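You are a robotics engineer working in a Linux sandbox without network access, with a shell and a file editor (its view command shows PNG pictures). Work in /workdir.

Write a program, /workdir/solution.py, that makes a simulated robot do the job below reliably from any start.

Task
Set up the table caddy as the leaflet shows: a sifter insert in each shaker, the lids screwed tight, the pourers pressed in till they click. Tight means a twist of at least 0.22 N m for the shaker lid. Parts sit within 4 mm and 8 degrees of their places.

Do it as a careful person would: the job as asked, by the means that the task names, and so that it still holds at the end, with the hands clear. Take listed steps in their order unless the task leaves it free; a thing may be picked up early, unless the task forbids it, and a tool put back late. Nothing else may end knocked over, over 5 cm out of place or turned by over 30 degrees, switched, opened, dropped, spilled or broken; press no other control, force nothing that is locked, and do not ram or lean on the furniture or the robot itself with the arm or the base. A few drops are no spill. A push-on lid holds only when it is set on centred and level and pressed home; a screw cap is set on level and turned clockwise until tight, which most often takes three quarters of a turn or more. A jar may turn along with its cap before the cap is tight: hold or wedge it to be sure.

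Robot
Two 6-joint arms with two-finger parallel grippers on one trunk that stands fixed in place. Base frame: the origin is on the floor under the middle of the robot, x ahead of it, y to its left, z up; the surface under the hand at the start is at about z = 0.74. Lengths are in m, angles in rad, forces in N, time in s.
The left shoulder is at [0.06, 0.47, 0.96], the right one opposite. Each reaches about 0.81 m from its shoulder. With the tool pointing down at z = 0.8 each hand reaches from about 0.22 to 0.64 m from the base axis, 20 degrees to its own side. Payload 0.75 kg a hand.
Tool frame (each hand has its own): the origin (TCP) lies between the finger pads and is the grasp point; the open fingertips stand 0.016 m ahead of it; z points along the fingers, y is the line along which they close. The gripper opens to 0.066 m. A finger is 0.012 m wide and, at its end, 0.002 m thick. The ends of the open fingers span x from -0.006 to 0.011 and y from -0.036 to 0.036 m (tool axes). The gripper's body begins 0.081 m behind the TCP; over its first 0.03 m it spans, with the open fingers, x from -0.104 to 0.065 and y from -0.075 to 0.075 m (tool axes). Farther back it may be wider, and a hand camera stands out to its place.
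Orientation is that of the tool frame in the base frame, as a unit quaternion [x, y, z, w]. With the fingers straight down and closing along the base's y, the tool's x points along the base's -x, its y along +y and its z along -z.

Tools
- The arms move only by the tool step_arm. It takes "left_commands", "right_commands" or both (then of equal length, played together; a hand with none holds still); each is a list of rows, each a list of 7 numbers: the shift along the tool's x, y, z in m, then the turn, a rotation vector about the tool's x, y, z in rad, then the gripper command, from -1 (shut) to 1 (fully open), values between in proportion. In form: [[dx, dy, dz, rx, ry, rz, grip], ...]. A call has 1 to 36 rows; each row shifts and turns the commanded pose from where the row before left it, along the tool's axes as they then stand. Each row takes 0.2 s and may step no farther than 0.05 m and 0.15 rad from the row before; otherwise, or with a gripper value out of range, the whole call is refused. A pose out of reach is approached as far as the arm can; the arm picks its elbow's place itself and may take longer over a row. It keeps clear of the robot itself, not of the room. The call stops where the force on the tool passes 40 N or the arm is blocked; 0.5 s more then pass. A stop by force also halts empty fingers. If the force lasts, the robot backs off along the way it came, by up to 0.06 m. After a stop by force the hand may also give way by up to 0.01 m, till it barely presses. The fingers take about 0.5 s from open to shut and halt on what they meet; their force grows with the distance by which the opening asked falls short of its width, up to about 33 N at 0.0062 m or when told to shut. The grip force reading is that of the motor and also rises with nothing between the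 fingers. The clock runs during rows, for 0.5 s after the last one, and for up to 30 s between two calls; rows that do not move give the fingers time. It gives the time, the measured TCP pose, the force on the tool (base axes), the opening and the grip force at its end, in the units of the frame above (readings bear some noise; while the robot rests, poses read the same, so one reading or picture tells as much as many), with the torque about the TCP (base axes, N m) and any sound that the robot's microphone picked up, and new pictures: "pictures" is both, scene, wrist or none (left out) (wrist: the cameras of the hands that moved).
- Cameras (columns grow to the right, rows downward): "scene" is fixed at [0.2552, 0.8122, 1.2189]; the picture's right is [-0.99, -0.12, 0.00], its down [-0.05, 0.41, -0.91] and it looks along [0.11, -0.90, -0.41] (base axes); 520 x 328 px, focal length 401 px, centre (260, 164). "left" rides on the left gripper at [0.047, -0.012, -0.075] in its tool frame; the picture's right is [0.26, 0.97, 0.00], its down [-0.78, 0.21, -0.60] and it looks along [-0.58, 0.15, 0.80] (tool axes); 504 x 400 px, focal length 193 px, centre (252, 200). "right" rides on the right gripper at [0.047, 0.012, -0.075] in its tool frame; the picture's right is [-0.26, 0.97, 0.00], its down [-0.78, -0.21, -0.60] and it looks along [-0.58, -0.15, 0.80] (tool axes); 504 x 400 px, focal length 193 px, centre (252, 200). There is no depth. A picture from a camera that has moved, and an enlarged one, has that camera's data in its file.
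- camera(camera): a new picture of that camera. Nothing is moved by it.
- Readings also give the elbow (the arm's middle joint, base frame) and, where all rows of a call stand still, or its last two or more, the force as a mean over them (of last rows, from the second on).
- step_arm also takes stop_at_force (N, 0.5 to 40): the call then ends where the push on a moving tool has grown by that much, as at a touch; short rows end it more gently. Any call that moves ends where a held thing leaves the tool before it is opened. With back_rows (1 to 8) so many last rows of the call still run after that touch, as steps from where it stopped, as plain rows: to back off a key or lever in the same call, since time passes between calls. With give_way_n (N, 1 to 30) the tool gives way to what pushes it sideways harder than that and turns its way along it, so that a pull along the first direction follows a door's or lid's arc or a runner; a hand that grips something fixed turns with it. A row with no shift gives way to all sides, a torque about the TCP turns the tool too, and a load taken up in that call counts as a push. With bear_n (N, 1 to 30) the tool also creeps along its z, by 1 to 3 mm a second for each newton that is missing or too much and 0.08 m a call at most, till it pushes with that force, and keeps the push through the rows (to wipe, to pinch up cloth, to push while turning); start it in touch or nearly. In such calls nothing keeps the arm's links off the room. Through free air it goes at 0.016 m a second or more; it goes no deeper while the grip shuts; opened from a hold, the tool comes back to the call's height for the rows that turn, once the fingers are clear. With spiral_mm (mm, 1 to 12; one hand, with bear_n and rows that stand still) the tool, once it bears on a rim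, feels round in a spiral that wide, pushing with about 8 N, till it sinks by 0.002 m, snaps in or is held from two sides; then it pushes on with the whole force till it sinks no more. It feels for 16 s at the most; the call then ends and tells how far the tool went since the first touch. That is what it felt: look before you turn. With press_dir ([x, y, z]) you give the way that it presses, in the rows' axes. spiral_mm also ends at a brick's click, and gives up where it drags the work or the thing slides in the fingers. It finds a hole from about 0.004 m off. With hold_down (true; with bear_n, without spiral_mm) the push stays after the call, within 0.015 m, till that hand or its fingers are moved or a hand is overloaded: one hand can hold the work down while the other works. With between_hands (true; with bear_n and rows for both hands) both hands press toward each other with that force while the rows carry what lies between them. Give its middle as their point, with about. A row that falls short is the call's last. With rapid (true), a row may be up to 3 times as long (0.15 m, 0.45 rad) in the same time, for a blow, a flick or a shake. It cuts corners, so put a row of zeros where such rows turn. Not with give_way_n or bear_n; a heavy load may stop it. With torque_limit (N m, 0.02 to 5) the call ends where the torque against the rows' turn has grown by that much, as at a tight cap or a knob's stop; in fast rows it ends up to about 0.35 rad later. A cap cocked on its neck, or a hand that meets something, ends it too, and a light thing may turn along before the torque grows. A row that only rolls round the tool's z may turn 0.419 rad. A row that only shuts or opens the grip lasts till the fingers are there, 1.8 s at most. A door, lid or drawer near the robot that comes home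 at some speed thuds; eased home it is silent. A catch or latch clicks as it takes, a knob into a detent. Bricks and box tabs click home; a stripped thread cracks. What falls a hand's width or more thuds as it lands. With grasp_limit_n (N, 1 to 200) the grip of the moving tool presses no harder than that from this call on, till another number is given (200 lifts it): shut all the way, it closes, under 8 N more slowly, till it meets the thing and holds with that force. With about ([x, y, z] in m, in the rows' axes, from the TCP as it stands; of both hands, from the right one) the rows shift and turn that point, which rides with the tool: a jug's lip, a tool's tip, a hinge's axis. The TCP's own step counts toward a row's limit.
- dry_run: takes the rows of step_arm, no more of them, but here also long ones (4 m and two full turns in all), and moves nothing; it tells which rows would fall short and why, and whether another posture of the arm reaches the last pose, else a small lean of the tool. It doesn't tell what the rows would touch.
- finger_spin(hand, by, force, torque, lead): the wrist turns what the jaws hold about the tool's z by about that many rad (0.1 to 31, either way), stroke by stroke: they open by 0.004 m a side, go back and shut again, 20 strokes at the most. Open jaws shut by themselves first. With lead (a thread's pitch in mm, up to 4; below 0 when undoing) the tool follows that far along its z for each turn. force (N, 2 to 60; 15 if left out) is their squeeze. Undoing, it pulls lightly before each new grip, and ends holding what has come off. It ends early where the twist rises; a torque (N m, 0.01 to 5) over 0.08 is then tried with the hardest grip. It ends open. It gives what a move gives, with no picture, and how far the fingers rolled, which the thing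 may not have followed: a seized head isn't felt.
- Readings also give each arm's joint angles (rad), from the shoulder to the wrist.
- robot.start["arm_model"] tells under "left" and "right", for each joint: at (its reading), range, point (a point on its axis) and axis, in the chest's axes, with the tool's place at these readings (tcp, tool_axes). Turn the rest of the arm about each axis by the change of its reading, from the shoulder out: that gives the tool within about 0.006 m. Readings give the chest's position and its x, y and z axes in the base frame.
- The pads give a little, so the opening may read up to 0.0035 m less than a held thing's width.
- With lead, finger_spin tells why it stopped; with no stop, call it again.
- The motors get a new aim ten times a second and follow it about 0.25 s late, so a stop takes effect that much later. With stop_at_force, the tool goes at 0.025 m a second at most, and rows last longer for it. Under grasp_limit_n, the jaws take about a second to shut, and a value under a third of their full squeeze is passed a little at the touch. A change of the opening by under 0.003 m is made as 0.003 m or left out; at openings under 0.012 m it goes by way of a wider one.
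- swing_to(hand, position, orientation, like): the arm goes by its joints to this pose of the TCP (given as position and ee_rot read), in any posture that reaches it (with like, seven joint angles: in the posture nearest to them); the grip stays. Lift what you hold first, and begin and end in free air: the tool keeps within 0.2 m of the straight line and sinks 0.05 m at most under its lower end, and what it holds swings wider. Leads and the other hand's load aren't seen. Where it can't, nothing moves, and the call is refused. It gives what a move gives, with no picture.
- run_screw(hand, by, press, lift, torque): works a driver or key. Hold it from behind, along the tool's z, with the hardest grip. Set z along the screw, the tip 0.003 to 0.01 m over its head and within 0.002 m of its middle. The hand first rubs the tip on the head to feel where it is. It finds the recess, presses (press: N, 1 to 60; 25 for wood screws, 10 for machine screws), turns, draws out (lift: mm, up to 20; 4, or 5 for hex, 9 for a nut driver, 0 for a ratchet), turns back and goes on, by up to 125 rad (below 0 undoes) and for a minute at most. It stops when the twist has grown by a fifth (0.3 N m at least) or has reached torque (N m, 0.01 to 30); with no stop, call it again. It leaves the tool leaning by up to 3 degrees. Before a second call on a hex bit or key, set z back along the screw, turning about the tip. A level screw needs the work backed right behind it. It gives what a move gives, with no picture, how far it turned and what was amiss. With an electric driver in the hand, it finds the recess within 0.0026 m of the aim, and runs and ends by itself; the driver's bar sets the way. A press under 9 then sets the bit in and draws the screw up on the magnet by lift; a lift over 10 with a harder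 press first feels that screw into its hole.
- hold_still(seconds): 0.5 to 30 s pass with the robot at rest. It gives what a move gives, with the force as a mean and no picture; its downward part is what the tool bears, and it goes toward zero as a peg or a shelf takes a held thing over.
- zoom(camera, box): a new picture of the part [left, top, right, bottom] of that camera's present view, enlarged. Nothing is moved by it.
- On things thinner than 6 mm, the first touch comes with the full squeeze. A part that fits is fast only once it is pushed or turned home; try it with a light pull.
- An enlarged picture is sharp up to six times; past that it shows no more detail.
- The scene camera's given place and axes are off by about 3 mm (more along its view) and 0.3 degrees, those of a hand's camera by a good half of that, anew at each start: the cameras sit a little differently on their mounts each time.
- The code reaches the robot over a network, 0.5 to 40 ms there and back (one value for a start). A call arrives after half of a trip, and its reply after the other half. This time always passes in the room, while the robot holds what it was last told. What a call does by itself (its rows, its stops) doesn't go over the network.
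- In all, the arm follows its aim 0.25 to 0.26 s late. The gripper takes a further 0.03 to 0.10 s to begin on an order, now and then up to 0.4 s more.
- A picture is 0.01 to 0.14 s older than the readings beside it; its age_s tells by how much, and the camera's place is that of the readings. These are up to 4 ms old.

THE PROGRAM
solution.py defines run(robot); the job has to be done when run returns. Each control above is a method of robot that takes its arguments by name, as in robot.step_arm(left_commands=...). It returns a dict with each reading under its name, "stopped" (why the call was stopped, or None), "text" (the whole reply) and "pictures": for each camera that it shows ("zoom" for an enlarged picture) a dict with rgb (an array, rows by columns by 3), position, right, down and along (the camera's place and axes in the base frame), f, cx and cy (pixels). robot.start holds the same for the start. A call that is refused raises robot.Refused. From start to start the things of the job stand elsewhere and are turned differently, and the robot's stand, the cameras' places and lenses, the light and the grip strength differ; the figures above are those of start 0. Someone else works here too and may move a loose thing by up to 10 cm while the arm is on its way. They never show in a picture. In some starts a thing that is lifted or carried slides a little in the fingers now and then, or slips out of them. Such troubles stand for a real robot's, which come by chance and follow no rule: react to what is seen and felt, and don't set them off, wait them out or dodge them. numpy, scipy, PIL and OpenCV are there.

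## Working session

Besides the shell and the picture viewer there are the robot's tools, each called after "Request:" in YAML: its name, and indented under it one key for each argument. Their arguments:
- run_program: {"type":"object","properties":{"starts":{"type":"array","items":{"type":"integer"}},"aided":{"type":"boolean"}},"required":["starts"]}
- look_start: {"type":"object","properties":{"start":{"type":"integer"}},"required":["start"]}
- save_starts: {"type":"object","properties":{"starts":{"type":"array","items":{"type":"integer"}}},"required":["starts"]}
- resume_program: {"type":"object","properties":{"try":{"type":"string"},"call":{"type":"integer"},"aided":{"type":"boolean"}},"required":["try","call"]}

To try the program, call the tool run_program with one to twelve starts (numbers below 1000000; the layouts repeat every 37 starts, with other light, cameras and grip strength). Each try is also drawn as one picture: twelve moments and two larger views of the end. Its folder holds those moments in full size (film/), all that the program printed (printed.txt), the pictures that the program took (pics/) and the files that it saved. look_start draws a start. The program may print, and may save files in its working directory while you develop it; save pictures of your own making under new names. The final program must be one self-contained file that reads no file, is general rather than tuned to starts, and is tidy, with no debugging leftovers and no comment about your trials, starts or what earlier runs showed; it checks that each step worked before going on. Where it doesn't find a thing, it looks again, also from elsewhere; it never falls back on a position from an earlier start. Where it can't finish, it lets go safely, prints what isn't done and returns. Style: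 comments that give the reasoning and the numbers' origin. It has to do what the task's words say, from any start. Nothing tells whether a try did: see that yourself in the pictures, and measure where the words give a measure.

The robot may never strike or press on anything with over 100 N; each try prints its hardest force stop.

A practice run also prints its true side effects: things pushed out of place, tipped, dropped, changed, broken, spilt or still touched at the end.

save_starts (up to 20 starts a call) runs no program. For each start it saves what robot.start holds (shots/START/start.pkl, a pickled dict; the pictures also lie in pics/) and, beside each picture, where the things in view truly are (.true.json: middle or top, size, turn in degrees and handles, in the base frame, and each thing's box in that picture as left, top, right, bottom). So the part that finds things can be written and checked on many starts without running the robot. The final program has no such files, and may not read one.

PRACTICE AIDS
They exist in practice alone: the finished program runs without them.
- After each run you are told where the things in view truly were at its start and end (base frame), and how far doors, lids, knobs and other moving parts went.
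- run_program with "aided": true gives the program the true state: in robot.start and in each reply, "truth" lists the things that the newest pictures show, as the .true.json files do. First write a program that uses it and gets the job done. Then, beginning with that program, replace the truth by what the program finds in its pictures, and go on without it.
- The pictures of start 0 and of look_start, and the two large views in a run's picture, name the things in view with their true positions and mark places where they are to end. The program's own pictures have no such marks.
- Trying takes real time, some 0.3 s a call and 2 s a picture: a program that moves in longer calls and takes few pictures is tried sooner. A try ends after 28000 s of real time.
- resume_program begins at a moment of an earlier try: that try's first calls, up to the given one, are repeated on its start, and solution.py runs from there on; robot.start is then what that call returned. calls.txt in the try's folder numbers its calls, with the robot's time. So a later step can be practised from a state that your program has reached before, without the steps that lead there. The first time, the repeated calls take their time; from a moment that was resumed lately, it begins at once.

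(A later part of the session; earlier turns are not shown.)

```bash
cd /workdir && cat src/62_*.py src/63_*.py src/64_*.py
```

```text
# ---------------------------------------------------------------- the hand and its grasps
PAD = 0.012  # the pads grip best this far ahead of the TCP
STAND_OFF = 0.075  # the hand looks at a part from this far back along its fingers


def wire_box(x, y, z, step=0.016):
    """Points along the edges of a box."""
    axes = [np.linspace(a, b, int((b - a) / step) + 2) for a, b in (x, y, z)]
    points = grid(*axes)
    return points[sum(np.isin(points[:, k], axes[k][[0, -1]]) for k in range(3)) > 1]


# Rail, camera, the housing opposite and the wrist, in tool axes, from pictures of the gripper.
HAND_BODY = np.vstack([wire_box((-0.024, 0.024), (-0.076, 0.076), (-0.09, -0.056)),
                       wire_box((0.035, 0.068), (-0.026, 0.026), (-0.10, -0.064)),
                       wire_box((-0.108, -0.03), (-0.028, 0.028), (-0.146, -0.086), 0.025),
                       wire_box((-0.033, 0.033), (-0.033, 0.033), (-0.23, -0.11), 0.04)])
FOREARM_BODY = np.array([(x, y, z) for x in np.arange(-0.27, 0, 0.03) for y in (-0.04, 0, 0.04) for z in (-0.07, 0.04)])


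def hand_points(gap):
    """The hand as points. A finger widens and thickens from its tip to its root."""
    z = np.array([0.016, 0.010, 0.003, -0.005, -0.014, -0.024, -0.036, -0.05])
    half, thick = 0.0068 + 0.19 * (0.016 - z), 0.0025 + 0.53 * (0.016 - z)
    return np.vstack([np.c_[half * a, side * (gap / 2 + thick * b), z] for side in (1, -1)
                      for a, b in ((-1, 0), (1, 0), (-0.85, 1), (0, 1), (0.85, 1))] + [HAND_BODY])


def body_points(kind):
    """A part as points, a centimetre or two apart."""
    return np.vstack([np.linspace(*np.split(s, 2), int(np.ptp(s[:, 2]) / 0.015) + 2).reshape(-1, 3) for s in kind.solids])


def backed(T, by):
    """Tool poses drawn back along the fingers."""
    return T @ pose(-UP * by)


def grasp(z, yaw, lean):
    """The tool in a part's frame: its pads level with each other at height z, its fingers leaning."""
    return backed(pose(UP * z, tool_axes(yaw, lean, yaw)), PAD)


def pierces(kind, points):
    """Whether any of each set of points (..., n, 3), in the part's frame, lies within the part."""
    hit = False
    for solid in kind.solids:
        outline = solid[:len(solid) // 2]
        normals = np.cross(unit(np.roll(outline, -1, 0) - outline), UP)
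        inside = (points @ normals.T - (outline * normals).sum(1)).max(-1) < 0.001
        hit = hit | (inside & (points[..., 2] > solid[0, 2] - 0.003) & (points[..., 2] < solid[-1, 2] + 0.003)).any(-1)
    return hit


class Grasps:
    """The ways to hold one kind of part. `poses` has a row for each, with all its equal turns.

    bands: (height of the pads, width there, headings, cost)."""

    def __init__(self, kind, bands, most_lean):
        turns = [pose(R=R) for R in (turned(2 * np.pi, round(2 * np.pi / kind.period)) if kind.period else turned(2 * np.pi, 24))]
        poses, self.width, self.cost = [], [], []
        for z, width, yaws, cost in bands:
            for yaw, lean in itertools.product(yaws, span(most_lean, 0.15)):
                # The insert's flange is only just thicker than the fingertips' corners reach down.
                G = grasp(z + (0.006 * abs(np.sin(lean)) if kind is INSERT else 0), yaw, lean)
                if not pierces(kind, np.array([apply(backed(G, b), hand_points(width + 0.004)) for b in (0, 0.02)])).any():
                    poses.append(turns @ G)
                    self.width.append(width)
                    # A slight lean with the camera beneath gives the best view.
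                    self.cost.append(cost + 0.8 * abs(lean - 0.25) + 0.3 * (lean < 0))
        self.poses, self.width, self.cost = np.array(poses), np.array(self.width), np.array(self.cost)
        # At a seat, a hand that leans far sees little, and its camera comes close to the neighbours.
        self.seat_cost = 10 * np.maximum(np.arccos(-self.poses[:, 0, 2, 2].clip(-1, 1)) - 0.6, 0)


def bottle_grasps(kind, heights, neck_z, neck):
    """By two sides, by two cut corners, or by the neck. Low grips are only for moving it about."""
    return Grasps(kind, [(z, 0.045, [0], cost) for z, cost in heights]
                  + [(z, 0.0566, [np.pi / 4], cost + 1.5) for z, cost in heights]
                  + [(neck_z, neck, np.arange(4) * np.pi / 8, 1.5)], 2.7)


GRASPS = {
    **dict.fromkeys(SHAKERS, bottle_grasps(SHAKERS[0], [(0.044, 0), (0.032, 0.3), (0.016, 0.8), (0.009, 2.5)], 0.071, 0.038)),
    **dict.fromkeys(CRUETS, bottle_grasps(CRUETS[0], [(0.073, 0), (0.056, 0.2), (0.038, 0.4), (0.018, 1), (0.01, 2.5)], 0.113, 0.0244)),
    INSERT: Grasps(INSERT, [(0.009, 0.036, [0], 0)], 1.5),
    LID: Grasps(LID, [(0.012, 0.046, [0], 0)], 1.5),
    POT: Grasps(POT, [(0.035, 0.03, [0], 0), (0.018, 0.03, [0], 0.5), (0.04, 0.03, [0], 1)], 2.7),
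    CARD: Grasps(CARD, [(0.075, 0.002, [0], 0), (0.088, 0.002, [0], 1)], 1.2),
    POURER: Grasps(POURER, [(0.024, 0.0242, np.arange(24) * np.pi / 12, 0)], 1.35),
}


def opening_for(width):
    return np.clip(width + 0.014, 0.026, FULL_GAP)


def grips(kind, width, gap):
    """Whether this gap is right for a grip. The pads give by 3.5 mm, a pourer's rubber by 9 mm more."""
    return max(width - (0.012 if kind is POURER else 0.0045), NO_GAP) < gap < width + 0.003


# What it costs to keep none, one, ... or all of the MARGINS.
CRAMPED = np.array([np.inf, 4.0, 1.5, 0.5, 0.0])
# Within EASE of its range's end a joint costs more and more: a stretched arm is soft and
# inexact, and a straight wrist makes the two rolls whirl.
EASE, STRAIN = np.array([0.2, 0.15, 0.6, 0.6, 0.4, 0.35]), np.array([2, 2, 4, 2, 3, 3])


def strain(arm, poses):
    q = arm.inverse(poses) - arm.errors[:6]
    slack = np.nan_to_num(np.minimum(q - JOINT_LOW, JOINT_HIGH - q), nan=-1)
    return np.where((slack > 0).all(-1), np.clip(1 - slack / EASE, 0, 1) ** 2 @ STRAIN, np.inf)


def effort(arm, heights, poses, gap, backs=(0,)):
    """The cost of having the tool at each pose, and at these distances back from it."""
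    cost = np.maximum(strain(arm, poses), strain(arm, backed(poses, backs[-1])))
    kept = np.full(len(poses), len(MARGINS)) * np.isfinite(cost)
    for back in backs:
        k = np.flatnonzero(kept)
        kept[k] = np.minimum(kept[k], heights.room(backed(poses[k], back), hand_points(gap), 0.002))
    k = np.flatnonzero(kept)
    kept[k] = np.minimum(kept[k], heights.room(arm.links(arm.inverse(poses[k]))[0], FOREARM_BODY, 0.005))
    return cost + CRAMPED[kept]


def grasp_efforts(arms, heights, kind, poses, backs=(0, 0.02, 0.045, STAND_OFF), wider=0.0):
    """The cost for each pose of a part, arm, grasp and turn of that grasp."""
    grasps = GRASPS[kind]
    cost = np.full((len(poses), len(arms)) + grasps.poses.shape[:2], np.inf, np.float32)
    for a, arm in enumerate(arms):
        for width in np.unique(grasps.width):
            g = np.flatnonzero(grasps.width == width)
            for k in range(0, len(poses), 16):
                tools = poses[k:k + 16, None, None] @ grasps.poses[g]
                some = np.full(tools.shape[:3], np.inf)
                down = tools[..., 2, 2] < 0.1
                some[down] = effort(arm, heights, tools[down], opening_for(width + wider), backs)
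                cost[k:k + 16, a, g] = some
    return cost


def cheapest(cost):
    """Of each grasp's turns: the least cost, and which turn has it."""
    return cost.min(-1), cost.argmin(-1)
# ---------------------------------------------------------------- ways through the air
# What a second of travel costs beyond itself while it keeps none, one, ... or all of the MARGINS.
RISK = np.array([300, 40, 12, 3, 0])
# A joint's change counts as this many seconds for each rad, at the speed of Arm.travel.
PACE = np.array([2.7, 2.5, 2.0, 1.0, 1.3, 1.3])


def side_pose(arm, x, y, z, yaw=0.0, lean=0.0, towards=0.0):
    """A pose of the right hand, y counted outward; for the left hand, its mirror image."""
    return pose([x, -arm.side * y, z], tool_axes(arm.side * yaw, lean, arm.side * towards))


def route(arm, heights, start, goal, body):
    """The poses to travel through, each with the speed on the way to it. They are chosen from
    poses above the two ends; a stretched arm can only rise if it also draws in."""
    poses = [start, goal, side_pose(arm, 0.36, 0.25, 1.1)]
    for T in (start, goal):
        inward = unit((arm.shoulder - T[:3, 3]) * [1, 1, 0])
        poses += [shifted(T, rise * (UP + k * inward)) for rise in (0.035, 0.08, 0.14, 0.21) for k in (0, 0.6, 1.4)]
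    poses = np.array(poses)
    poses = poses[np.isfinite(strain(arm, poses)) | (np.arange(len(poses)) < 2)]
    q = arm.inverse(poses)
    cost = norm((q[:, None] - q) * PACE) + 0.8  # each call ends with a pause
    risks = {}
    while True:  # only the stretches of the best way so far are checked
        before, way = dijkstra(cost, indices=1, return_predecessors=True)[1], [0]
        while way[-1] != 1:
            way.append(before[way[-1]])
        stretches = list(zip(way, way[1:]))
        if all(s in risks for s in stretches):
            return [(poses[j], 0.4 if risks[i, j] else 1.0) for i, j in stretches]
        for i, j in set(stretches) - set(risks):
            forearms, tools = arm.links(np.linspace(q[i], q[j], int(10 * cost[i, j]))[1:-1])
            kept = np.minimum(heights.room(tools, body, 0.015), heights.room(forearms, FOREARM_BODY, 0.015))
            risks[i, j] = risks[j, i] = RISK[kept].mean() * (cost[i, j] - 0.8)
            cost[i, j] = cost[j, i] = cost[i, j] + risks[i, j]


def viewpoints(arms, heights, target, count, distance=0.2):
    """A few (arm, tool pose) from which a place shows clear of things and fingers, from different sides."""
    ray = unit(np.array([-0.15, 0, 1]))  # in tool axes: in the upper half of the picture
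    R = np.array([tool_axes(towards + turn, lean, towards) for towards in np.arange(12) * np.pi / 6
                  for lean in (0.1, 0.35, 0.65) for turn in (0, 0.8, -0.8, 1.6, -1.6, np.pi)] * 3)
    far = np.repeat(distance * np.array([0.8, 1.1, 1.5]), len(R) // 3)
    looks = R @ ray
    sight = target - looks[:, None] * np.linspace(0.035, far, 20).T[..., None]
    blocked = (heights.plain[heights.cells(sight[..., 0], sight[..., 1])] > sight[..., 2]).any(1)
    poses = np.array([pose(target - looks * far[:, None] - R @ arm.mount[:3, 3], R) for arm in arms])
    cost = np.array([effort(arm, heights, T, FULL_GAP, (-0.03, 0)) for arm, T in zip(arms, poses)])
    cost += 8 * blocked + 2 * far / distance
    chosen = []
    while len(chosen) < count and np.isfinite(cost.min()):
        a, k = np.unravel_index(cost.argmin(), cost.shape)
        chosen.append((arms[a], poses[a, k]))
        cost += 6 * np.exp(-(norm(looks - looks[k]) / 0.5) ** 2)
        cost[a] -= 0.5  # a change of arms takes time
    return sorted(chosen, key=lambda c: c[0].name)
# ---------------------------------------------------------------- planning
REGRASP = 4.0  # the cost of setting a part down on its way, to take it again
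# How the open hand may come to a part: how far out of square, how much wider than usual, and the cost.
# Only a lying bottle is taken out of square, by two sides; it rolls as the pads close.
APPROACHES = np.array([(0, 0, 0), (0, -0.007, 3), (0.35, 0.01, 2), (-0.35, 0.01, 2)])
LID_OPENING = 0.056  # the lid is 0.046 wide


def free_spots(heights, radius, count):
    """Places on the board with nothing within a radius: roomy ones, and spread all over it."""
    clear = (abs(heights.plain - BOARD_Z) < 0.001).reshape(MAP_SHAPE)
    room = cv2.distanceTransform(clear.astype(np.uint8), cv2.DIST_L2, 5) * MAP_STEP
    places = level(MAP_CORNER + (np.argwhere(room > radius) + 0.5) * MAP_STEP, BOARD_Z)
    room, apart, spots = room[room > radius], np.full(len(places), 0.1), []
    while len(spots) < count and apart.max(initial=0) > 0.03:
        spots.append(places[(apart * np.minimum(room, 0.07) * (apart > 0.03)).argmax()])
        apart = np.minimum(apart, norm(places - spots[-1]))
    return np.array(spots).reshape(-1, 3)


def put_downs(world, heights, kind, stance=None):
    """Poses in which a part can wait, upright unless a stance is given. Small parts can also wait on
    the caddy, which often takes up all the room that both hands reach."""
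    pockets = [world.caddy @ pose([*PLACES[k.name][:2], -POCKET_DEPTH]) for k in CRUETS if world.is_free(k.name)]
    upright, more = stance is None, []
    if kind is CARD and upright:  # from corner to corner of a pocket, leaning on its rim
        poses = [T @ pose(R=R @ rot_z(np.pi / 4) @ rot_x(0.19)) for T in pockets for R in turned(2 * np.pi, 4)]
        return np.reshape(poses, (-1, 4, 4))
    if kind is POURER and upright:
        poses = [T @ pose(R=R) for k, T in world.holders if k is POURER for R in turned(2 * np.pi, 12)
                 if all(norm(p.pose[:3, 3] - T[:3, 3]) > 0.015 for p in world.of(POURER))]
        return np.reshape(poses, (-1, 4, 4))
    if kind is POT and upright:
        more = pockets
    if kind in (LID, INSERT) and upright:  # where the walls between the pockets meet the back wall
        more = [world.caddy @ pose([x, 0.06, 0]) for x in (-0.07, 0, 0.07)]
    stance = turned(kind.period or 1, 4 if kind.period else 1) if upright else stance
    spots = free_spots(heights, norm(kind.hull[:, :2]).max() + 0.005, 40 if len(stance) == 1 else 20)
    poses = np.vstack([resting(kind, R, spots) for R in stance])
    poses = poses[[past_edge(world.board, BOARD_SIZE, apply(T, kind.hull)).max() < -0.006 for T in poses]]
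    more = np.reshape(more, (-1, 4, 4))
    return np.vstack([poses[heights.room(poses, body_points(kind), -0.002) > 1],
                      more[heights.room(more, body_points(kind), -POCKET_DEPTH - 0.002) > 1]])


class Leg:
    """One carry: this arm takes the part by a grasp and brings it to a seat, or to a pose on the board."""

    def __init__(self, cost, part, arm, hold, approach, width, goal, seat):
        self.cost, self.part, self.arm, self.hold, self.width = cost, part, arm, hold, width
        self.goal, self.seat = goal, seat
        self.taking = pose(R=rot_z(approach[0])) @ hold  # the tool in the part's frame before the pads square it
        self.opening = opening_for(width + approach[1])


class Planner:
    """Finds the cheapest way for a part to a seat, with up to two stops on the way."""

    def __init__(self, world, arms):
        self.world, self.arms, self.known = world, arms, {}

    def remember(self, key, compute):
            self.known[key] = compute()

    def taking(self, part):
        """For each arm and grasp: its cost, and the turn and the approach that have this cost."""
        def compute():
            heights, grasps = self.world.heights(part, *(part.seat.under if part.seat else [])), GRASPS[part.kind]
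            cost = []
            for roll, wider, extra in APPROACHES[:4 if part.kind.key and abs(part.pose[2, 2]) < 0.3 else 2]:
                T = part.pose @ pose(R=rot_z(roll))
                some, tools = grasp_efforts(self.arms, heights, part.kind, T[None], wider=wider)[0], T @ grasps.poses
                some[:, (grasps.width != 0.045) & (roll != 0)] = np.inf
                for failed in part.failed:  # try another way than one that went wrong
                    some += 3 * np.exp(-norm(tools[..., :3, :3] - failed[:3, :3]).sum(-1))
                lever = norm((backed(tools, -PAD)[..., :3, 3] - apply(T, 0.85 * part.kind.middle))[..., :2])
                cost.append(some + extra + 8 * (lever > 0.047))  # a cruet that lies would pivot about its neck
            cost = np.array(cost)
            return cost.min((0, 3)) + grasps.cost, cost.min(0).argmin(-1), APPROACHES[cost.min(3).argmin(0)]
        return self.remember(part, compute)

    def seat_efforts(self, seat, heights, turn=np.eye(4)):
        """The hand needs room at the seat, and also while the part is tipped on its way in."""
        cost = grasp_efforts(self.arms, heights, seat.kind, (seat.pose @ turn)[None])[0]
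        for a, arm in enumerate(self.arms):
            T = tipped(seat, arm, rise=-EASING[seat.kind][3]) @ turn
            cost[a] = np.maximum(cost[a], grasp_efforts([arm], heights, seat.kind, T[None], backs=(0,))[0, 0])
        return cost + GRASPS[seat.kind].seat_cost[:, None]

    def seating(self, seat, *others):
        """With `others`, as it will be once those seats are filled."""
        def compute():
            extra = [Part(s.kind, s.pose) for s in others]
            self.world.parts += extra
            heights = self.world.heights(*seat.under)
            del self.world.parts[len(self.world.parts) - len(extra):]
            return cheapest(self.seat_efforts(seat, heights))
        return self.remember((seat, others), compute)

    def least(self, seat, *others):
        return (self.seating(seat, *others)[0] + GRASPS[seat.kind].cost).min()

    def stops(self, part, seats):
        """Poses to set a part down at, the seat of each if any, and their grasps' costs and turns."""
        kind, lying = part.kind, bool(abs(part.pose[2, 2]) < 0.3)
        leaning = bool(kind in (LID, INSERT) and part.pose[2, 2] < 0.8)
        rolled = bool(lying and kind.period == np.pi / 2 and abs(part.pose[2, :2]).min() > 0.4)

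        def compute():
            heights, poses = self.world.heights(), []
            # A lying part may first have to be turned round, to be taken from its top end.
            # A flat one that leans far may be let go tilted, to rock back onto its foot.
            for stance in ([None] + lying * [[R @ rot_z(np.pi / 4 * rolled) for R in tilted(np.pi / 2, 12)]]
                           + leaning * [tilted(0.6, 6)]):
                poses += list(put_downs(self.world, heights, kind, stance))
            stops, cost = [(T, None) for T in poses], grasp_efforts(self.arms, heights, kind, np.reshape(poses, (-1, 4, 4)))
            for seat in seats if kind is POURER else []:  # it can wait loosely in any cruet, turned any way
                heights, turns = self.world.heights(*seat.under), [pose(R=R) for R in turned(2 * np.pi, 12)]
                stops += [(seat.pose @ turn, seat) for turn in turns]
                cost = np.vstack([cost, [self.seat_efforts(seat, heights, turn) for turn in turns]])
            return stops, *cheapest(cost)
        return self.remember((id(GRASPS[kind]), lying, rolled, leaning), compute)

    def first_leg(self, part, seat, seats):
        """The first carry of the best way, with the whole way's cost; None if there is none."""
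        grasps = GRASPS[part.kind]
        take, take_turn, approach = self.taking(part)
        put, put_turn = self.seating(seat)

        def leg(costs, turns, goal, to):
            a, g = np.unravel_index(costs.argmin(), costs.shape)
            hold = grasps.poses[g, take_turn[a, g]]
            # The part's frame is turned by one of its equal turns, so that the hold stays the same.
            return Leg(costs[a, g], part, self.arms[a], hold, approach[a, g], grasps.width[g],
                       goal @ grasps.poses[g, turns[a, g]] @ inv(hold), to)

        best = leg(take + put, put_turn, seat.pose, seat)
        if best.cost > REGRASP + 1 and np.isfinite(take.min() + put.min()):
            stops, cost, turn = self.stops(part, seats)
            if stops:
                onward = (cost + grasps.cost + put).min((1, 2)) + REGRASP
                if ((take + cost).min((1, 2)) + onward).min() > 3 * REGRASP:
                    onward = np.minimum(onward, (cost + grasps.cost + (cost + onward[:, None, None]).min(0)).min((1, 2)) + REGRASP)
                total = take + cost + onward[:, None, None]
                k = total.min((1, 2)).argmin()
                best = min(best, leg(total[k], turn[k], *stops[k]), key=lambda leg: leg.cost)
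        return best if np.isfinite(best.cost) else None

    def next_leg(self, pairs):
        """Of these (part, seat) pairs, the one to go on with: a cheap one, and before all one whose
        seat would be hard to get at once the others are filled."""
        seats = list(dict.fromkeys(seat for _, seat in pairs))
        empty = [s for s in seats if s.occupant is None]
        legs = []
        for part, seat in pairs:
            leg = self.first_leg(part, seat, empty) if seat.occupant in (None, part) else None
            if leg:
                now, last = self.least(seat), self.least(seat, *(s for s in empty if s is not seat))
                legs.append((min(leg.cost, 8) - 2 * min(last - now, 8) - 20 * bool(part.seat), leg))
        return min(legs, key=lambda pair: pair[0], default=(0, None))[1]


# How a part is eased in: it is tipped, its lowest point dips into the mouth, slides to the
# mouth's wall, which centres it, and then it is set upright. The numbers are the distance of
# that point from the axis, the angle, how far inside the wall it dips, how deep, how far it is
# pushed past the wall, and how deep it is set upright. A lid goes over its neck, so its lowest
# point starts outside. A shaker rocks in its pocket, so its neck gives way to an insert.
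EASING = {**dict.fromkeys(SHAKERS, (0.030, 0.15, 0.003, 0.003, 0.002, 0.006)),
          **dict.fromkeys(CRUETS, (0.030, 0.12, 0.003, 0.003, 0.002, 0.006)),
          POT: (0.015, 0.2, 0.003, 0.003, 0.002, 0.006), INSERT: (0.015, 0.27, 0.0035, 0.0035, 0.004, 0.004),
          LID: (0.020, 0.2, -0.002, 0.006, 0.0015, 0.009), CARD: (0.028, 0.25, 0.006, 0.008, 0.002, 0.008),
          POURER: (0.008, 0.15, 0.002, 0.002, 0.001, 0.005)}


def low_side(seat, arm):
    """A part is tipped towards the shoulder, since a soft arm that presses down drifts the other
    way; a bottle over its nearest corner, the card over its nearer end."""
    mouth = seat.mouth
    turn = heading(arm.shoulder - mouth[:3, 3]) - heading(mouth[:, 0])
    if seat.kind.period == np.pi / 2:
        turn -= wrap(turn - np.pi / 4, np.pi / 2)
    elif seat.kind is CARD:
        turn -= wrap(turn, np.pi)
    return compass(heading(mouth[:, 0]) + turn)


def tipped(seat, arm, share=1.0, slide=0.0, rise=0.0, mouth=None):
    """The part's pose over its seat, tipped by a share of its angle, then slid and raised."""
    reach, angle = EASING[seat.kind][:2]
    mouth, side = seat.mouth if mouth is None else mouth, low_side(seat, arm)
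    low = mouth[:3, 3] + side * reach
    return pose(low + side * slide + UP * rise, rot(np.cross(UP, side) * angle * share)) @ pose(-low) @ mouth


def twist_plan(world, arms, lid):
    """The arm and the run of tool poses, clockwise from above, for the strokes that turn a lid.
    A long run needs few strokes, and an upright hand turns by its wrist alone."""
    heights, best = world.heights(lid, *lid.seat.under), (np.inf, None, None)
    for arm, holds in itertools.product(arms, GRASPS[LID].poses[:, ::-1]):
        tools = lid.pose @ holds
        cost = effort(arm, heights, tools, LID_OPENING)
        cost[~(norm(arm.inverse(tools) - arm.inverse(np.roll(tools, 1, 0))) < 1)] = np.inf  # the wrist's range ends there
        entry = effort(arm, heights, tools, LID_OPENING, (0.02, 0.045, STAND_OFF))
        for first, count in itertools.product(range(len(tools)), range(3, 11)):
            run = (first + np.arange(count)) % len(tools)
            total = cost[run].max() + entry[run].max() / 2 + 16 / (count - 1) + 2 * (1 + tools[0, 2, 2]) + holds[0, 2, 0] / 2
            if total < best[0]:
                best = total, arm, holds[run]
    return best[1:]


def seats_cost(world, arms, caddy):
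    """What the empty seats will cost, each in its turn, with the caddy at this pose."""
    model, costs = World(world.board, caddy), []
    model.leaflet = world.leaflet
    for seats, real_seats in zip(model.steps, world.steps):
        costs += [Planner(model, arms).least(seat) for seat, real in zip(seats, real_seats) if not real.filled]
        for seat in seats:
            model.parts.append(Part(seat.kind, seat.pose))
            model.parts[-1].seat = seat
    return np.minimum(costs, 30)


def wall_grasp(world, arms, shift):
    """The cost, arm, tool pose and width for sliding the caddy by a wall between two empty pockets.
    The pull should pass near its middle, or it turns."""
    heights, best = world.heights(caddy_top=-POCKET_DEPTH), (np.inf, None, None, 0)
    for one, other in itertools.combinations([k.name for k in SHAKERS + CRUETS if world.is_free(k.name)], 2):
        a, b = (apply(world.caddy, [*PLACES[name][:2], -0.009]) for name in (one, other))
        if norm(b - a) < 0.075:
            tools = np.array([pose((a + b) / 2) @ grasp(0, heading(b - a) + side * np.pi / 2, lean)
                              for side in (1, -1) for lean in span(0.6, 0.15)])
            lever = abs(np.cross((a + b) / 2 - world.caddy[:3, 3], unit(shift))[2])
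            for arm in arms:
                cost = 60 * lever + 3 * (1 + tools[:, 2, 2]) + np.maximum(
                    *(effort(arm, heights, pose(by) @ tools, 0.04, (0, 0.03, STAND_OFF)) for by in (0 * shift, shift)))
                best = min(best, (cost.min(), arm, tools[cost.argmin()], norm(b - a) - PLACES[one][2]), key=lambda g: g[0])
    return best


def slide_plan(world, arms):
    """At the board's far edge some seats are out of easy reach. Returns the shift that helps most,
    and the grasp for it; or None. The caddy stays within 0.038 m of where it stood."""
    now = seats_cost(world, arms, world.caddy)
    if now.max(initial=0) < 6:
        return None
    heights, best, plan = world.heights(caddy_top=BOARD_Z - CADDY_Z), now.sum() - 4, None
    foot = level(rectangle(0, 0, *CADDY_SIZE, 0.008)[0][:, :2], BOARD_Z - CADDY_Z + 0.003)
    for far, way in grid([0.025, 0.038], np.pi + span(1.2, 0.4)):
        shift = (world.first_caddy - world.caddy)[:3, 3] + far * compass(way)
        path = pose(np.outer(np.linspace(0.2, 1, 9), shift)) @ world.caddy
        if norm(shift) > 0.012 and heights.room(path, foot).min() > 0:
            cost, *hold = wall_grasp(world, arms, shift)
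            if np.isfinite(cost):
                cost = cost / 2 + seats_cost(world, arms, path[-1]).sum()
                if cost < best:
                    best, plan = cost, (shift, *hold)
    return plan
```

```bash
cd /workdir && sed -n 1,290p src/70_*.py
```

```text
# ---------------------------------------------------------------- the job
# Where each hand looks from: x, y counted outward, z, then its yaw, lean and the lean's heading.
# All of them are 0.1 m or more above the tallest part, and show each spot from several sides.
SURVEY = [(0.46, 0.30, 1.03, -1.4, 0, 0), (0.44, 0.12, 0.99, -0.7, 0.2, 0.8), (0.33, 0.16, 1.05, 0, 0, 0),
          (0.27, 0.28, 1.0, 0, 0.5, 0), (0.33, 0.45, 1.0, -1.0, 0.5, -1.0), (0.45, 0.46, 1.0, -1.7, 0.4, -1.7),
          (0.55, 0.46, 1.0, -0.9, 0.5, -0.9), (0.52, 0.48, 1.02, 0, 0.3, 0), (0.56, 0.29, 1.0, 0, 0.45, 0),
          (0.48, 0.13, 1.0, 0, 0.4, 0), (0.52, 0.22, 1.0, 0.9, 0.45, 0.9), (0.36, 0.12, 1.0, 1.0, 0.5, 1.0),
          (0.33, 0.05, 0.98, 0.4, 0.4, 0.3), (0.42, 0.10, 0.99, 1.3, 0.25, 1.5), (0.47, 0.08, 0.98, 2.5, 0.45, 0.5),
          (0.63, 0.31, 1.0, 2.8, 0.3, 0.2)]
PARKING = (0.25, 0.48, 1.08)
# N m. Brisk strokes end at SNUG; a slow push then has to reach the 0.22 asked for, with a margin.
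SNUG, TIGHT = 0.2, 0.26
THREAD_PITCH, THREAD_LENGTH = 0.003, 0.006  # a lid takes two turns
TAPS = np.array([0, 1, -1, 2, -2, 0.5, -0.5, 3, -3]) * 0.0012  # the slot is 1.5 mm wider than the card
POURER_PLAY = 0.004  # a loose pourer stands this far above its place


class Mishap(Exception):
    """Something was not as planned. What has been learnt is in the world, to plan anew from."""


class Job:
    def __init__(self, robot):
        self.arms = [Arm(robot, name) for name in ("left", "right")]
        self.world, self.surveys, self.looked_again = None, 0, False
        self.lost = self.trouble = None  # a part to search for, and what last went wrong

    # -------- moving through free air

    def move(self, arm, goal):
        if arm.adrift:
            arm.fix_aim()
        way = [(goal, 1.0)]
        if self.world:
            body = hand_points(max(arm.opening, arm.gap))
            if arm.load:
                body = np.vstack([body, apply(inv(arm.hold), body_points(arm.load.kind))])
            way = route(arm, self.world.heights(arm.load), arm.goal, goal, body)
        note("way", len(way), [s for _, s in way])  #D
        for T, speed in way:
            arm.travel(T, speed)

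    def park(self, arm):
        T = side_pose(arm, *PARKING)
        if norm(between(arm.goal, T)) > 0.05:
            self.move(arm, T)

    def go(self, arm, goal):
        self.park(next(other for other in self.arms if other is not arm))
        self.move(arm, goal)

    # -------- finding things

    def wide_look(self, arm, T):
        """The whole picture, and its upper quarters enlarged: the fingers fill the lower ones."""
        arm.opening = FULL_GAP
        self.go(arm, T)
        arm.rest()
        return [arm.look(), arm.look((0, 0, 0.5, 0.5)), arm.look((0.5, 0, 1, 0.5))]

    def survey(self):
        """The board lies to the right of the robot's middle, so the outer poses are shifted that way.
        Each new survey turns the hands a little, to see what the last one could not."""
        turn, views = (0, -0.35, 0.35)[self.surveys % 3], []
        self.surveys += 1
        for arm, (x, y, z, yaw, *lean) in itertools.product(self.arms, SURVEY):
            T = side_pose(arm, x, y + 0.03 * arm.side * (y > 0.2), z, yaw + turn, *lean)
            if not turn or np.isfinite(strain(arm, T)):
                views += self.wide_look(arm, T)
        return views

    def look_round(self, target, radius, count):
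        views = []
        for arm, T in viewpoints(self.arms, self.world.heights(), target, count, 0.17 + 0.5 * radius):
            arm.opening = FULL_GAP
            self.go(arm, T)
            arm.rest()
            views.append(arm.look_at(target, radius))
        return views

    def get_to_know(self):
        for arm in self.arms:
            arm.errors = np.zeros_like(arm.errors)
        views = self.survey()
        found = calibrate(views[::3], self.arms)
        if found is None:
            raise Mishap("the caddy is not to be seen")
        for view in views:
            view.T = view.true_pose()
        world = World(found[1], found[0])
        world.tray, world.leaflet = find_tray(views[::3], world), find_leaflet(views[::3], world)
        if world.tray is None:
            raise Mishap("the tray is not to be seen")
        self.world = world
        self.complete(views)

    def complete(self, views):
        """Finds the parts that are lacking in a survey, with a closer look at faint sightings."""
        world = self.world
        known, world.doubts = list(world.parts), []
        for match, kind, middle in find_parts(views, world)[:6]:
            if kind in world.lacking:
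                note("faint", kind.name, match, middle)  #D
                closer = self.look_round(middle, 0.07, 3)
                find_parts(closer, world, middle, 0.03)
                views = views + closer
        find_parts(views, world, share=0.8)  # the likeliest place will do now; the hand looks before it grips
        world.holders += [(p.kind, p.pose) for p in world.of(*HOLDERS) if p not in known and p.pose[2, 2] > 0.99]
        note("found", len(world.parts), [k.name for k in world.lacking])  #D

    def search(self, part):
        """For a part that is not where it was: first nearby, as it may have been moved by 0.1 m."""
        world = self.world
        world.parts.remove(part)
        known, middle = list(world.parts), np.r_[part.middle[:2], BOARD_Z + 0.02]
        world.doubts = [level(ring(0.14) + middle[:2], BOARD_Z + part.kind.height)]
        views = [view for arm, T in viewpoints(self.arms, world.heights(), middle + UP * part.kind.height, 4)
                 for view in self.wide_look(arm, T)]
        world.doubts = []
        find_parts(views, world, middle, 0.16)
        if part.kind in world.lacking:
            self.complete(self.survey())
        for found in world.of(part.kind):
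            if found not in known:
                note("REFOUND", found.kind.name, found.middle, found.middle - part.middle, found.pose[2, 2])  #D
                if norm(found.middle - part.middle) < 0.01:
                    found.trusted, found.failed = True, part.failed

    # -------- close looks

    def close_look(self, arm, part):
        arm.rest()
        return [arm.look_at(part.middle, part.kind.radius + 0.012)]

    def close_looks(self, arm, part):
        """The card stands edge-on to the hand that grips it, so it is also seen from either side."""
        here, views = arm.goal, []
        if part.kind is CARD:
            poses = here @ pose([[0, 0.08, 0], [0, -0.08, 0]])
            for T in poses[np.isfinite(effort(arm, self.world.heights(), poses, arm.opening))]:
                self.move(arm, T)
                views += self.close_look(arm, part)
            self.move(arm, here)
        return views + self.close_look(arm, part)

    def confirm(self, part, views):
        """Measures a part anew from close by."""
        match, T = locate_part(self.world, part, views)
        note("confirm", part.kind.name, match, between(part.pose, T) * DEG)  #D
        if match > 0.6 * part.kind.sure:
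            part.pose = T
        elif not (part.trusted or self.world.on_caddy(part.pose)):
            self.lost = part
            raise Mishap(f"the {part.kind.name} has moved")

    def check_hold(self, arm):
        """Measures how the part lies in the fingers. Returns whether it has slid or pivoted."""
        part, before = arm.load, arm.hold
        arm.rest()
        if arm.gap < NO_GAP:
            raise Mishap(f"the {part.kind.name} has slipped out")
        view = arm.look_at(apply(arm.load_pose, part.kind.middle), part.kind.radius + 0.012)
        match, hold = locate_held(arm, view)
        note("held", match, between(inv(arm.hold), inv(hold)) * DEG, arm.gap)  #D
        if match > 0.7 * part.kind.sure:
            arm.hold = hold
        part.pose = arm.load_pose
        change = between(before, arm.hold)
        return norm(change[:3]) > 0.005 or norm(change[3:]) > 0.12

    def sight(self, arm, T):
        """Measures the caddy anew. Returns a pose that rides on it, as it lies for this arm."""
        world, local = self.world, inv(self.world.caddy) @ T
        arm.rest()
        views = [arm.look()]
        match, caddy = locate_caddy(world, views, T[:3, 3])
        note("caddy", match, between(T, caddy @ local) * DEG)  #D
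        if match < 0.4:
            match, caddy = max((match + 0.1, caddy), find_caddy(world, views, T[:3, 3]), key=lambda f: f[0])
            note("caddy wide", match, between(T, caddy @ local) * DEG)  #D
        if match < 0.35:
            return T
        world.move_caddy(caddy)
        if norm((caddy @ local - T)[:3, 3]) > 0.02:
            raise Mishap("the caddy has moved")
        return caddy @ local

    def inspect(self, arm, part, doubtful=False):
        """Checks that a part sits in its place, to the task's 4 mm and 8 degrees. One picture may be
        off by as much, so a doubt is settled from three more sides. Returns its pose if it sits badly."""
        seen = copy.copy(part)
        seen.pose = self.sight(arm, part.pose)
        match, error = seating_error(self.world, seen, self.close_looks(arm, part))
        note("SEATED", part.kind.name, part.seat.name, match, error * DEG)  #D
        if doubtful or match < 0.8 * part.kind.sure or norm(error[:3]) > 0.005 or norm(error[3:]) > 0.12:
            match, error = seating_error(self.world, part, self.look_round(part.middle, part.kind.radius + 0.02, 3))
            note("AGAIN", match, error * DEG)  #D
            if match < 0.5 * part.kind.sure:
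                self.lost = part
                raise Mishap(f"the {part.kind.name} is not in its place")
            if norm(error[:3]) > 0.004 or norm(error[3:]) > 0.14:
                return nudged(pose(part.middle), error) @ pose(-part.middle) @ part.pose
        return None

    # -------- taking and putting

    def reach(self, arm, T, width):
        """The last stretch to a grasp, slowly; then the fingers shut. Returns the miss, in tool axes."""
        arm.engaged, arm.width = True, width
        arm.line(backed(T, 0.012), step=0.008)
        arm.trim()
        arm.line(T, step=0.005)
        miss = between(np.eye(4), inv(T) @ arm.pose)
        note("at", miss * DEG)  #D
        arm.grip(0)
        arm.rest()
        note("grip", arm.gap, width, between(T, arm.pose) * DEG)  #D
        return miss

    def lift(self, arm):
        """Out of a holder or a pocket, which are 0.02 m deep at most."""
        arm.line(shifted(arm.goal, UP * 0.028), step=0.007)
        arm.engaged = False

    def let_go(self, arm):
        """The hand first stops pushing, so that it does not spring against the part as it opens."""
        arm.load = None
        arm.line(arm.pose)
        arm.grip(max(opening_for(arm.width), arm.opening))
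        self.draw_back(arm)

    def draw_back(self, arm):
        T, arm.engaged = arm.goal, False
        arm.line(backed(T, 0.015), step=0.008)
        arm.line(backed(T, STAND_OFF), step=0.02)

    def aim_at(self, leg, views):
        """The tool's pose for a grasp, by close looks at the part."""
        part = leg.part
        self.confirm(part, views)
        T, heights = part.pose @ leg.taking, self.world.heights(part, *(part.seat.under if part.seat else []))
        room = effort(leg.arm, heights, T[None], leg.arm.opening, (0, 0.02, 0.045))
        if not np.isfinite(room) or norm(between(leg.arm.goal, T)[3:]) > 0.4:
            raise Mishap(f"the {part.kind.name} needs another grasp")
        return T

    def fetch(self, leg):
        arm, part = leg.arm, leg.part
        arm.opening = leg.opening
        self.go(arm, backed(part.pose @ leg.taking, STAND_OFF))
        views = self.close_looks(arm, part)
        arm.line(backed(self.aim_at(leg, views), 0.03), step=0.015)
        arm.engaged, arm.width = True, leg.width
        arm.trim()
        T = self.aim_at(leg, views + self.close_look(arm, part))
        part.failed.append(T)  # until it is known to have worked
        miss = self.reach(arm, T, leg.width)
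        if not grips(part.kind, leg.width, arm.gap):
            part.trusted = False
            raise Mishap(f"the fingers missed the {part.kind.name}")
        # The pads centre the part and square it; the rest of the hand's miss stays in the hold.
        arm.load, arm.hold, arm.taken_at = part, leg.hold @ nudged(np.eye(4), miss * [1, 0, 1, 0, 1, 0]), T
        part.seat, part.done, part.turned, part.failed, part.trusted = None, False, 0.0, [], False
        self.lift(arm)

    def set_down(self, arm, goal, anyhow=False):
        part = arm.load
        sunk = part.kind in HOLDERS or (self.world.on_caddy(goal) and goal[2, 3] < CADDY_Z - 0.01)
        self.go(arm, shifted(goal, UP * (0.025 + 0.02 * sunk)) @ arm.hold)
        arm.trim()
        if not anyhow and self.check_hold(arm) and not self.has_room(arm, [goal]):
            raise Mishap(f"the {part.kind.name} has slid in the fingers")
        if self.world.on_caddy(goal):
            goal = self.sight(arm, goal)
        arm.engaged = True
        arm.line(shifted(goal, UP * (0.008 + 0.018 * sunk)) @ arm.hold, step=0.008)
        arm.trim()
        try:
            arm.line(shifted(goal, -UP * 0.002) @ arm.hold, step=0.004)
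        except Stopped:
            pass  # it has landed early
        note("down", between(goal, arm.load_pose) * DEG)  #D
        part.pose = shifted(goal, (arm.load_pose - goal)[:3, 3] * [1, 1, 0])
        if 0.75 < goal[2, 2] < 0.9 and not anyhow:  # it rocks back about its lowest point
            low = min(apply(part.pose, part.kind.hull), key=lambda p: p[2])
            part.pose = pose(low, rot(unit(np.cross(goal[:3, 2], UP)) * np.arccos(goal[2, 2]))) @ pose(-low) @ part.pose
        self.let_go(arm)
        self.confirm(part, self.close_looks(arm, part))

    def has_room(self, arm, poses, *without):
```

```bash
cd /workdir && sed -n 290,560p src/70_*.py
```

```text
    def has_room(self, arm, poses, *without):
        heights = self.world.heights(arm.load, *without)
        return np.isfinite(effort(arm, heights, np.array(poses) @ arm.hold, opening_for(arm.width))).all()

    def set_aside(self, arm):
        """Frees a hand: with the part upright, or else tilted as it is held, or else back where it was."""
        part = arm.load
        heights = self.world.heights(part)
        held = arm.load_pose[:3, :3]
        for stance in (None, [R @ held for R in turned(2 * np.pi, 12)]):
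            poses = put_downs(self.world, heights, part.kind, stance)
            if stance is None:
                count = round(2 * np.pi / part.kind.period) if part.kind.period else 12
                poses = np.vstack([poses @ pose(R=R) for R in turned(2 * np.pi, count)])
            cost = effort(arm, heights, poses @ arm.hold, opening_for(arm.width), (0, 0.03, STAND_OFF))
            if np.isfinite(cost).any():
                return self.set_down(arm, poses[(cost + 5 * norm(poses[:, :3, 3] - part.middle)).argmin()])
        self.set_down(arm, arm.taken_at @ inv(arm.hold), True)

    def ease_in(self, arm, seat, mouth):
        """Returns the mouth as it was felt if the part has gone in, else None."""
        inside, dip, past, upright = EASING[seat.kind][2:]
        way, deep = np.sign(inside), seat.depth - POURER_PLAY * (seat.kind is POURER)

        def at(share, slide, rise, aside=0.0):
            return shifted(tipped(seat, arm, share, slide, rise, mouth), mouth[:3, 1] * aside) @ arm.hold

        def offset():
            return (arm.load_pose - mouth)[:3, 3]

        def dips(*poses):
            arm.line(*poses, step=0.004)
            note(" dip", between(arm.goal, arm.pose) * DEG, offset() @ mouth[:3, 1] * 1e3)  #D
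            return arm.pose[2, 3] - arm.goal[2, 3] < 0.003

        arm.engaged = True
        arm.line(at(1, -inside, 0.006), step=0.006)
        arm.trim()
        if seat.kind is CARD:  # its slot is too narrow to be sure of, so the corner taps for it
            miss = 0.0
            for aside in TAPS:
                free, felt = dips(at(1, -inside, -dip / 2, aside - miss)), offset() @ mouth[:3, 1]
                if free and dips(at(1, -inside, -dip, aside - miss)):
                    break
                arm.line(at(1, -inside, 0.005, aside - miss), step=0.006)
                miss += (felt - aside) / 2
            else:
                return None
            mouth = shifted(mouth, mouth[:3, 1] * (offset() @ mouth[:3, 1]))
        else:
            dips(at(1, -inside, -dip))
        arm.line(at(1, way * past, -dip), step=0.002)
        arm.line(at(0, way * past * 0.6, -upright), step=0.003)
        note(" up", offset() * 1e3)  #D
        # The wall has shown where the mouth is; the part goes down with a little play from it.
        mouth = shifted(mouth, offset() * [1, 1, 0] - low_side(seat, arm) * way * past * 0.35)
        for depth in sorted({min(deep, 0.011), deep}):  # a part that is caught is not forced
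            T = shifted(mouth, -UP * depth)
            arm.line(T @ arm.hold, step=0.004)
            note(" in", offset() * 1e3, arm.reply[arm.name + "_ft_force"])  #D
            if -offset()[2] < depth - 0.0035 and seat.kind is not CARD:  # a turn to and fro frees it
                arm.line(*(T @ pose(R=rot_z(a)) @ arm.hold for a in (0.06, -0.06, 0)), step=0.004)
                note(" wiggle", offset() * 1e3)  #D
            if -offset()[2] < depth * 0.75 - 0.003:
                return None
        return mouth

    def click_home(self, arm, T):
        """A pourer snaps in at about 14 N. Returns whether it has."""
        for force in (4, 10, 16, 22, 28):
            clicked = arm.clicks
            try:
                arm.press(T, force)
            except Stopped:
                break
            note(" press", force, between(T, arm.pose) * DEG, arm.reply.get("heard"))  #D
            if clicked:
                break
        return arm.clicks > 0

    def put_in(self, arm, seat, goal):
        part, turn = arm.load, inv(seat.pose) @ goal
        for attempt in range(3):
            hover = tipped(seat, arm, rise=0.022, mouth=seat.mouth @ turn) @ arm.hold
            if attempt:
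                self.lift(arm)
                arm.line(hover, step=0.008)
            else:
                self.go(arm, hover)
            arm.trim()
            if self.check_hold(arm) and not self.has_room(arm, [seat.pose @ turn, tipped(seat, arm) @ turn], *seat.under):
                raise Mishap(f"the {part.kind.name} has slid in the fingers")
            arm.clicks = 0
            mouth = self.ease_in(arm, seat, self.sight(arm, seat.mouth @ turn))
            if mouth is not None:
                break
        else:
            raise Mishap(f"the {part.kind.name} does not go in")
        # A pourer that only waits here is still turned wrongly, and stays loose.
        part.done = part.kind is not POURER or bool(
            turn[0, 0] > 0.99 and self.click_home(arm, shifted(mouth, -UP * seat.depth) @ arm.hold))
        part.pose, part.seat = shifted(seat.pose @ turn, UP * POURER_PLAY * (not part.done)), seat
        self.let_go(arm)
        astray = self.inspect(arm, part) if part.done else None
        if astray is not None and part.kind is not POURER:  # which would now lift its cruet along
            part.pose, part.done = astray, False
            raise Mishap(f"the {part.kind.name} sits badly")

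    def tighten(self, lid):
        """Stroke by stroke; the square pocket keeps the shaker from turning along."""
        arm, holds = twist_plan(self.world, self.arms, lid)
        if arm is None:
            raise Mishap("no hand can turn the lid")
        stroke, push = np.arange(1, 2 * len(holds) - 1) * np.pi / 24, np.arange(1, 13) * np.pi / 96
        note("twist", arm.name, stroke[-1], holds[0, 2, 2])  #D

        def sunk(more):
            return min(THREAD_PITCH * (lid.turned + more) / (2 * np.pi), THREAD_LENGTH)

        def at(angle, more=0.0):
            return pose(top[:3, 3] - UP * sunk(more), rot_z(-angle) @ top[:3, :3]) @ holds[0]

        arm.opening = LID_OPENING
        self.go(arm, backed(lid.pose @ holds[0], STAND_OFF))
        top = shifted(self.sight(arm, lid.pose), UP * sunk(0))
        arm.engaged, arm.width = True, GRASPS[LID].width[0]
        arm.line(backed(at(0), 0.02), step=0.015)
        arm.trim()
        arm.line(at(0), step=0.006)
        snug, snugs = False, 0
        while True:
            arm.trim()
            arm.grip(0)
            if not grips(LID, arm.width, arm.gap):
                raise Mishap("the fingers missed the lid")
            held = arm.pose
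            stopped = arm.twist([at(a, a) for a in (push if snug else stroke)], TIGHT if snug else SNUG)
            angle = wrap(heading(at(0)[:, 1]) - heading(arm.pose[:, 1]) - 1) + 1
            drift = norm(((arm.pose - held) @ inv(holds[0]))[:2, 3])
            lid.pose = shifted(lid.pose, UP * (sunk(0) - sunk(angle)))
            lid.turned += angle
            note(" stroke", angle, lid.turned, snug, stopped, arm.gap, drift * 1e3, between(at(angle), arm.pose) * DEG, arm.reply[arm.name + "_torque"][2])  #D
            if drift > 0.012:
                raise Mishap("the lid drags the hand aside")
            arm.grip(LID_OPENING)
            # Weak fingers may slip before the slow push is felt; brisk strokes overshoot, and so do as well.
            snugs += stopped
            if (snug and stopped) or snugs > 3 or lid.turned > 7 * np.pi:
                break
            snug = stopped
            arm.line(*[at(a) for a in np.linspace(angle, 0, int(abs(angle) / 0.125) + 2)])
        self.draw_back(arm)
        note("TIGHT", lid.turned, snugs)  #D
        lid.pose, lid.tight = shifted(lid.pose, UP * (sunk(0) - THREAD_LENGTH)), True
        doubtful = not 3 * np.pi < lid.turned < 6 * np.pi
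        astray = self.inspect(arm, lid, doubtful)
        if doubtful and astray is not None:
            lid.pose, lid.done, lid.tight = astray, False, False
            raise Mishap("the lid has not taken the thread")

    def slide_caddy(self):
        plan = slide_plan(self.world, self.arms)
        if plan is None:
            return
        shift, arm, T, width = plan
        note("SLIDE", arm.name, shift, T[:3, 3])  #D
        arm.opening = opening_for(width)
        self.go(arm, backed(T, STAND_OFF))
        T = self.sight(arm, T)
        self.reach(arm, T, width)
        if not grips(None, width, arm.gap):
            raise Mishap("the fingers missed the caddy's wall")
        hold = inv(self.world.caddy) @ arm.pose
        goal = arm.pose[:3, 3] + shift
        for _ in range(3):  # the soft arm lags behind its aim
            miss = (goal - arm.pose[:3, 3]) * [1, 1, 0]
            if norm(miss) > 0.003:
                arm.line(shifted(arm.goal, miss), step=0.004)
                self.world.move_caddy(arm.pose @ inv(hold))
                note(" slid", (goal - arm.pose[:3, 3]) * 1e3, arm.reply[arm.name + "_ft_force"])  #D
        self.let_go(arm)
        self.sight(arm, self.world.caddy)

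    # -------- the whole

    def recover(self):
        """Frees the hands, and finds what has been lost."""
        for arm in self.arms:
            if arm.load:
                arm.grip(0)
                arm.load.pose = arm.load_pose
                if arm.gap < NO_GAP:
                    self.lost, arm.load = arm.load, None
            if arm.engaged:
                arm.engaged = False
                if arm.load:
                    self.lift(arm)
                else:
                    self.let_go(arm)
            if arm.load:
                self.set_aside(arm)
        if self.lost:
            part, self.lost = self.lost, None
            self.search(part)

    def advance(self, seats):
        """One move towards finishing these seats. Returns whether there was one."""
        world = self.world
        loose = [s.occupant for s in seats if s.filled and not s.finished]
        if loose:
            self.tighten(loose[0])
            return True
        empty = [s for s in seats if not s.filled and (s.below is None or s.below.filled)]
        leg = Planner(world, self.arms).next_leg([(p, s) for s in empty for p in world.of(s.kind) if not p.done])
        if leg is None:
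            if empty and not self.looked_again:  # a part may be lacking, or things may stand otherwise than known
                views, self.looked_again = self.survey(), True
                world.parts = [p for p in world.parts if world.on_caddy(p.pose) or p.kind not in [s.kind for s in empty]]
                self.complete(views)
                return True
            return False
        note("LEG", leg.part.kind.name, leg.arm.name, leg.cost, leg.width, apply(leg.hold, UP * PAD)[2], np.arctan2(-leg.hold[2, 0], -leg.hold[2, 2]), leg.part.middle, leg.seat and leg.seat.name, leg.goal[:3, 3])  #D
        self.fetch(leg)
        if leg.seat:
            self.put_in(leg.arm, leg.seat, leg.goal)
        else:
            self.set_down(leg.arm, leg.goal)
        return True

    def persist(self, times, action, *args):
        """Repeats an action while it has more to do or goes wrong, so many times at most."""
        for _ in range(times):
            try:
                self.recover()
                checkpoint(self)  #D
                if not action(*args):
                    return
            except (Mishap, Stopped) as trouble:
                note("TROUBLE", str(trouble))  #D
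                self.trouble = str(trouble)

    def work(self):
        if self.world is None:
            self.persist(3, self.get_to_know)
        for seats in self.world.steps if self.world else []:
            self.looked_again = False
            if seats[0].kind in (SHAKERS[0], POT) and not all(s.filled for s in seats):
                self.persist(2, self.slide_caddy)
            self.persist(4 * len(seats) + 6, self.advance, seats)
        for arm in self.arms:
            self.persist(3, self.park, arm)
        if self.world is None:
            print(f"Nothing is done: {self.trouble}.")
            return
        left = [s.name if s.below is None else f"{s.kind.name} of the {s.name}"
                for seats in self.world.steps for s in seats if not s.finished]
        print("Not done: " + ", ".join(left) + "." if left else "The caddy is set up.")


def run(robot):
    Job(robot).work()
```

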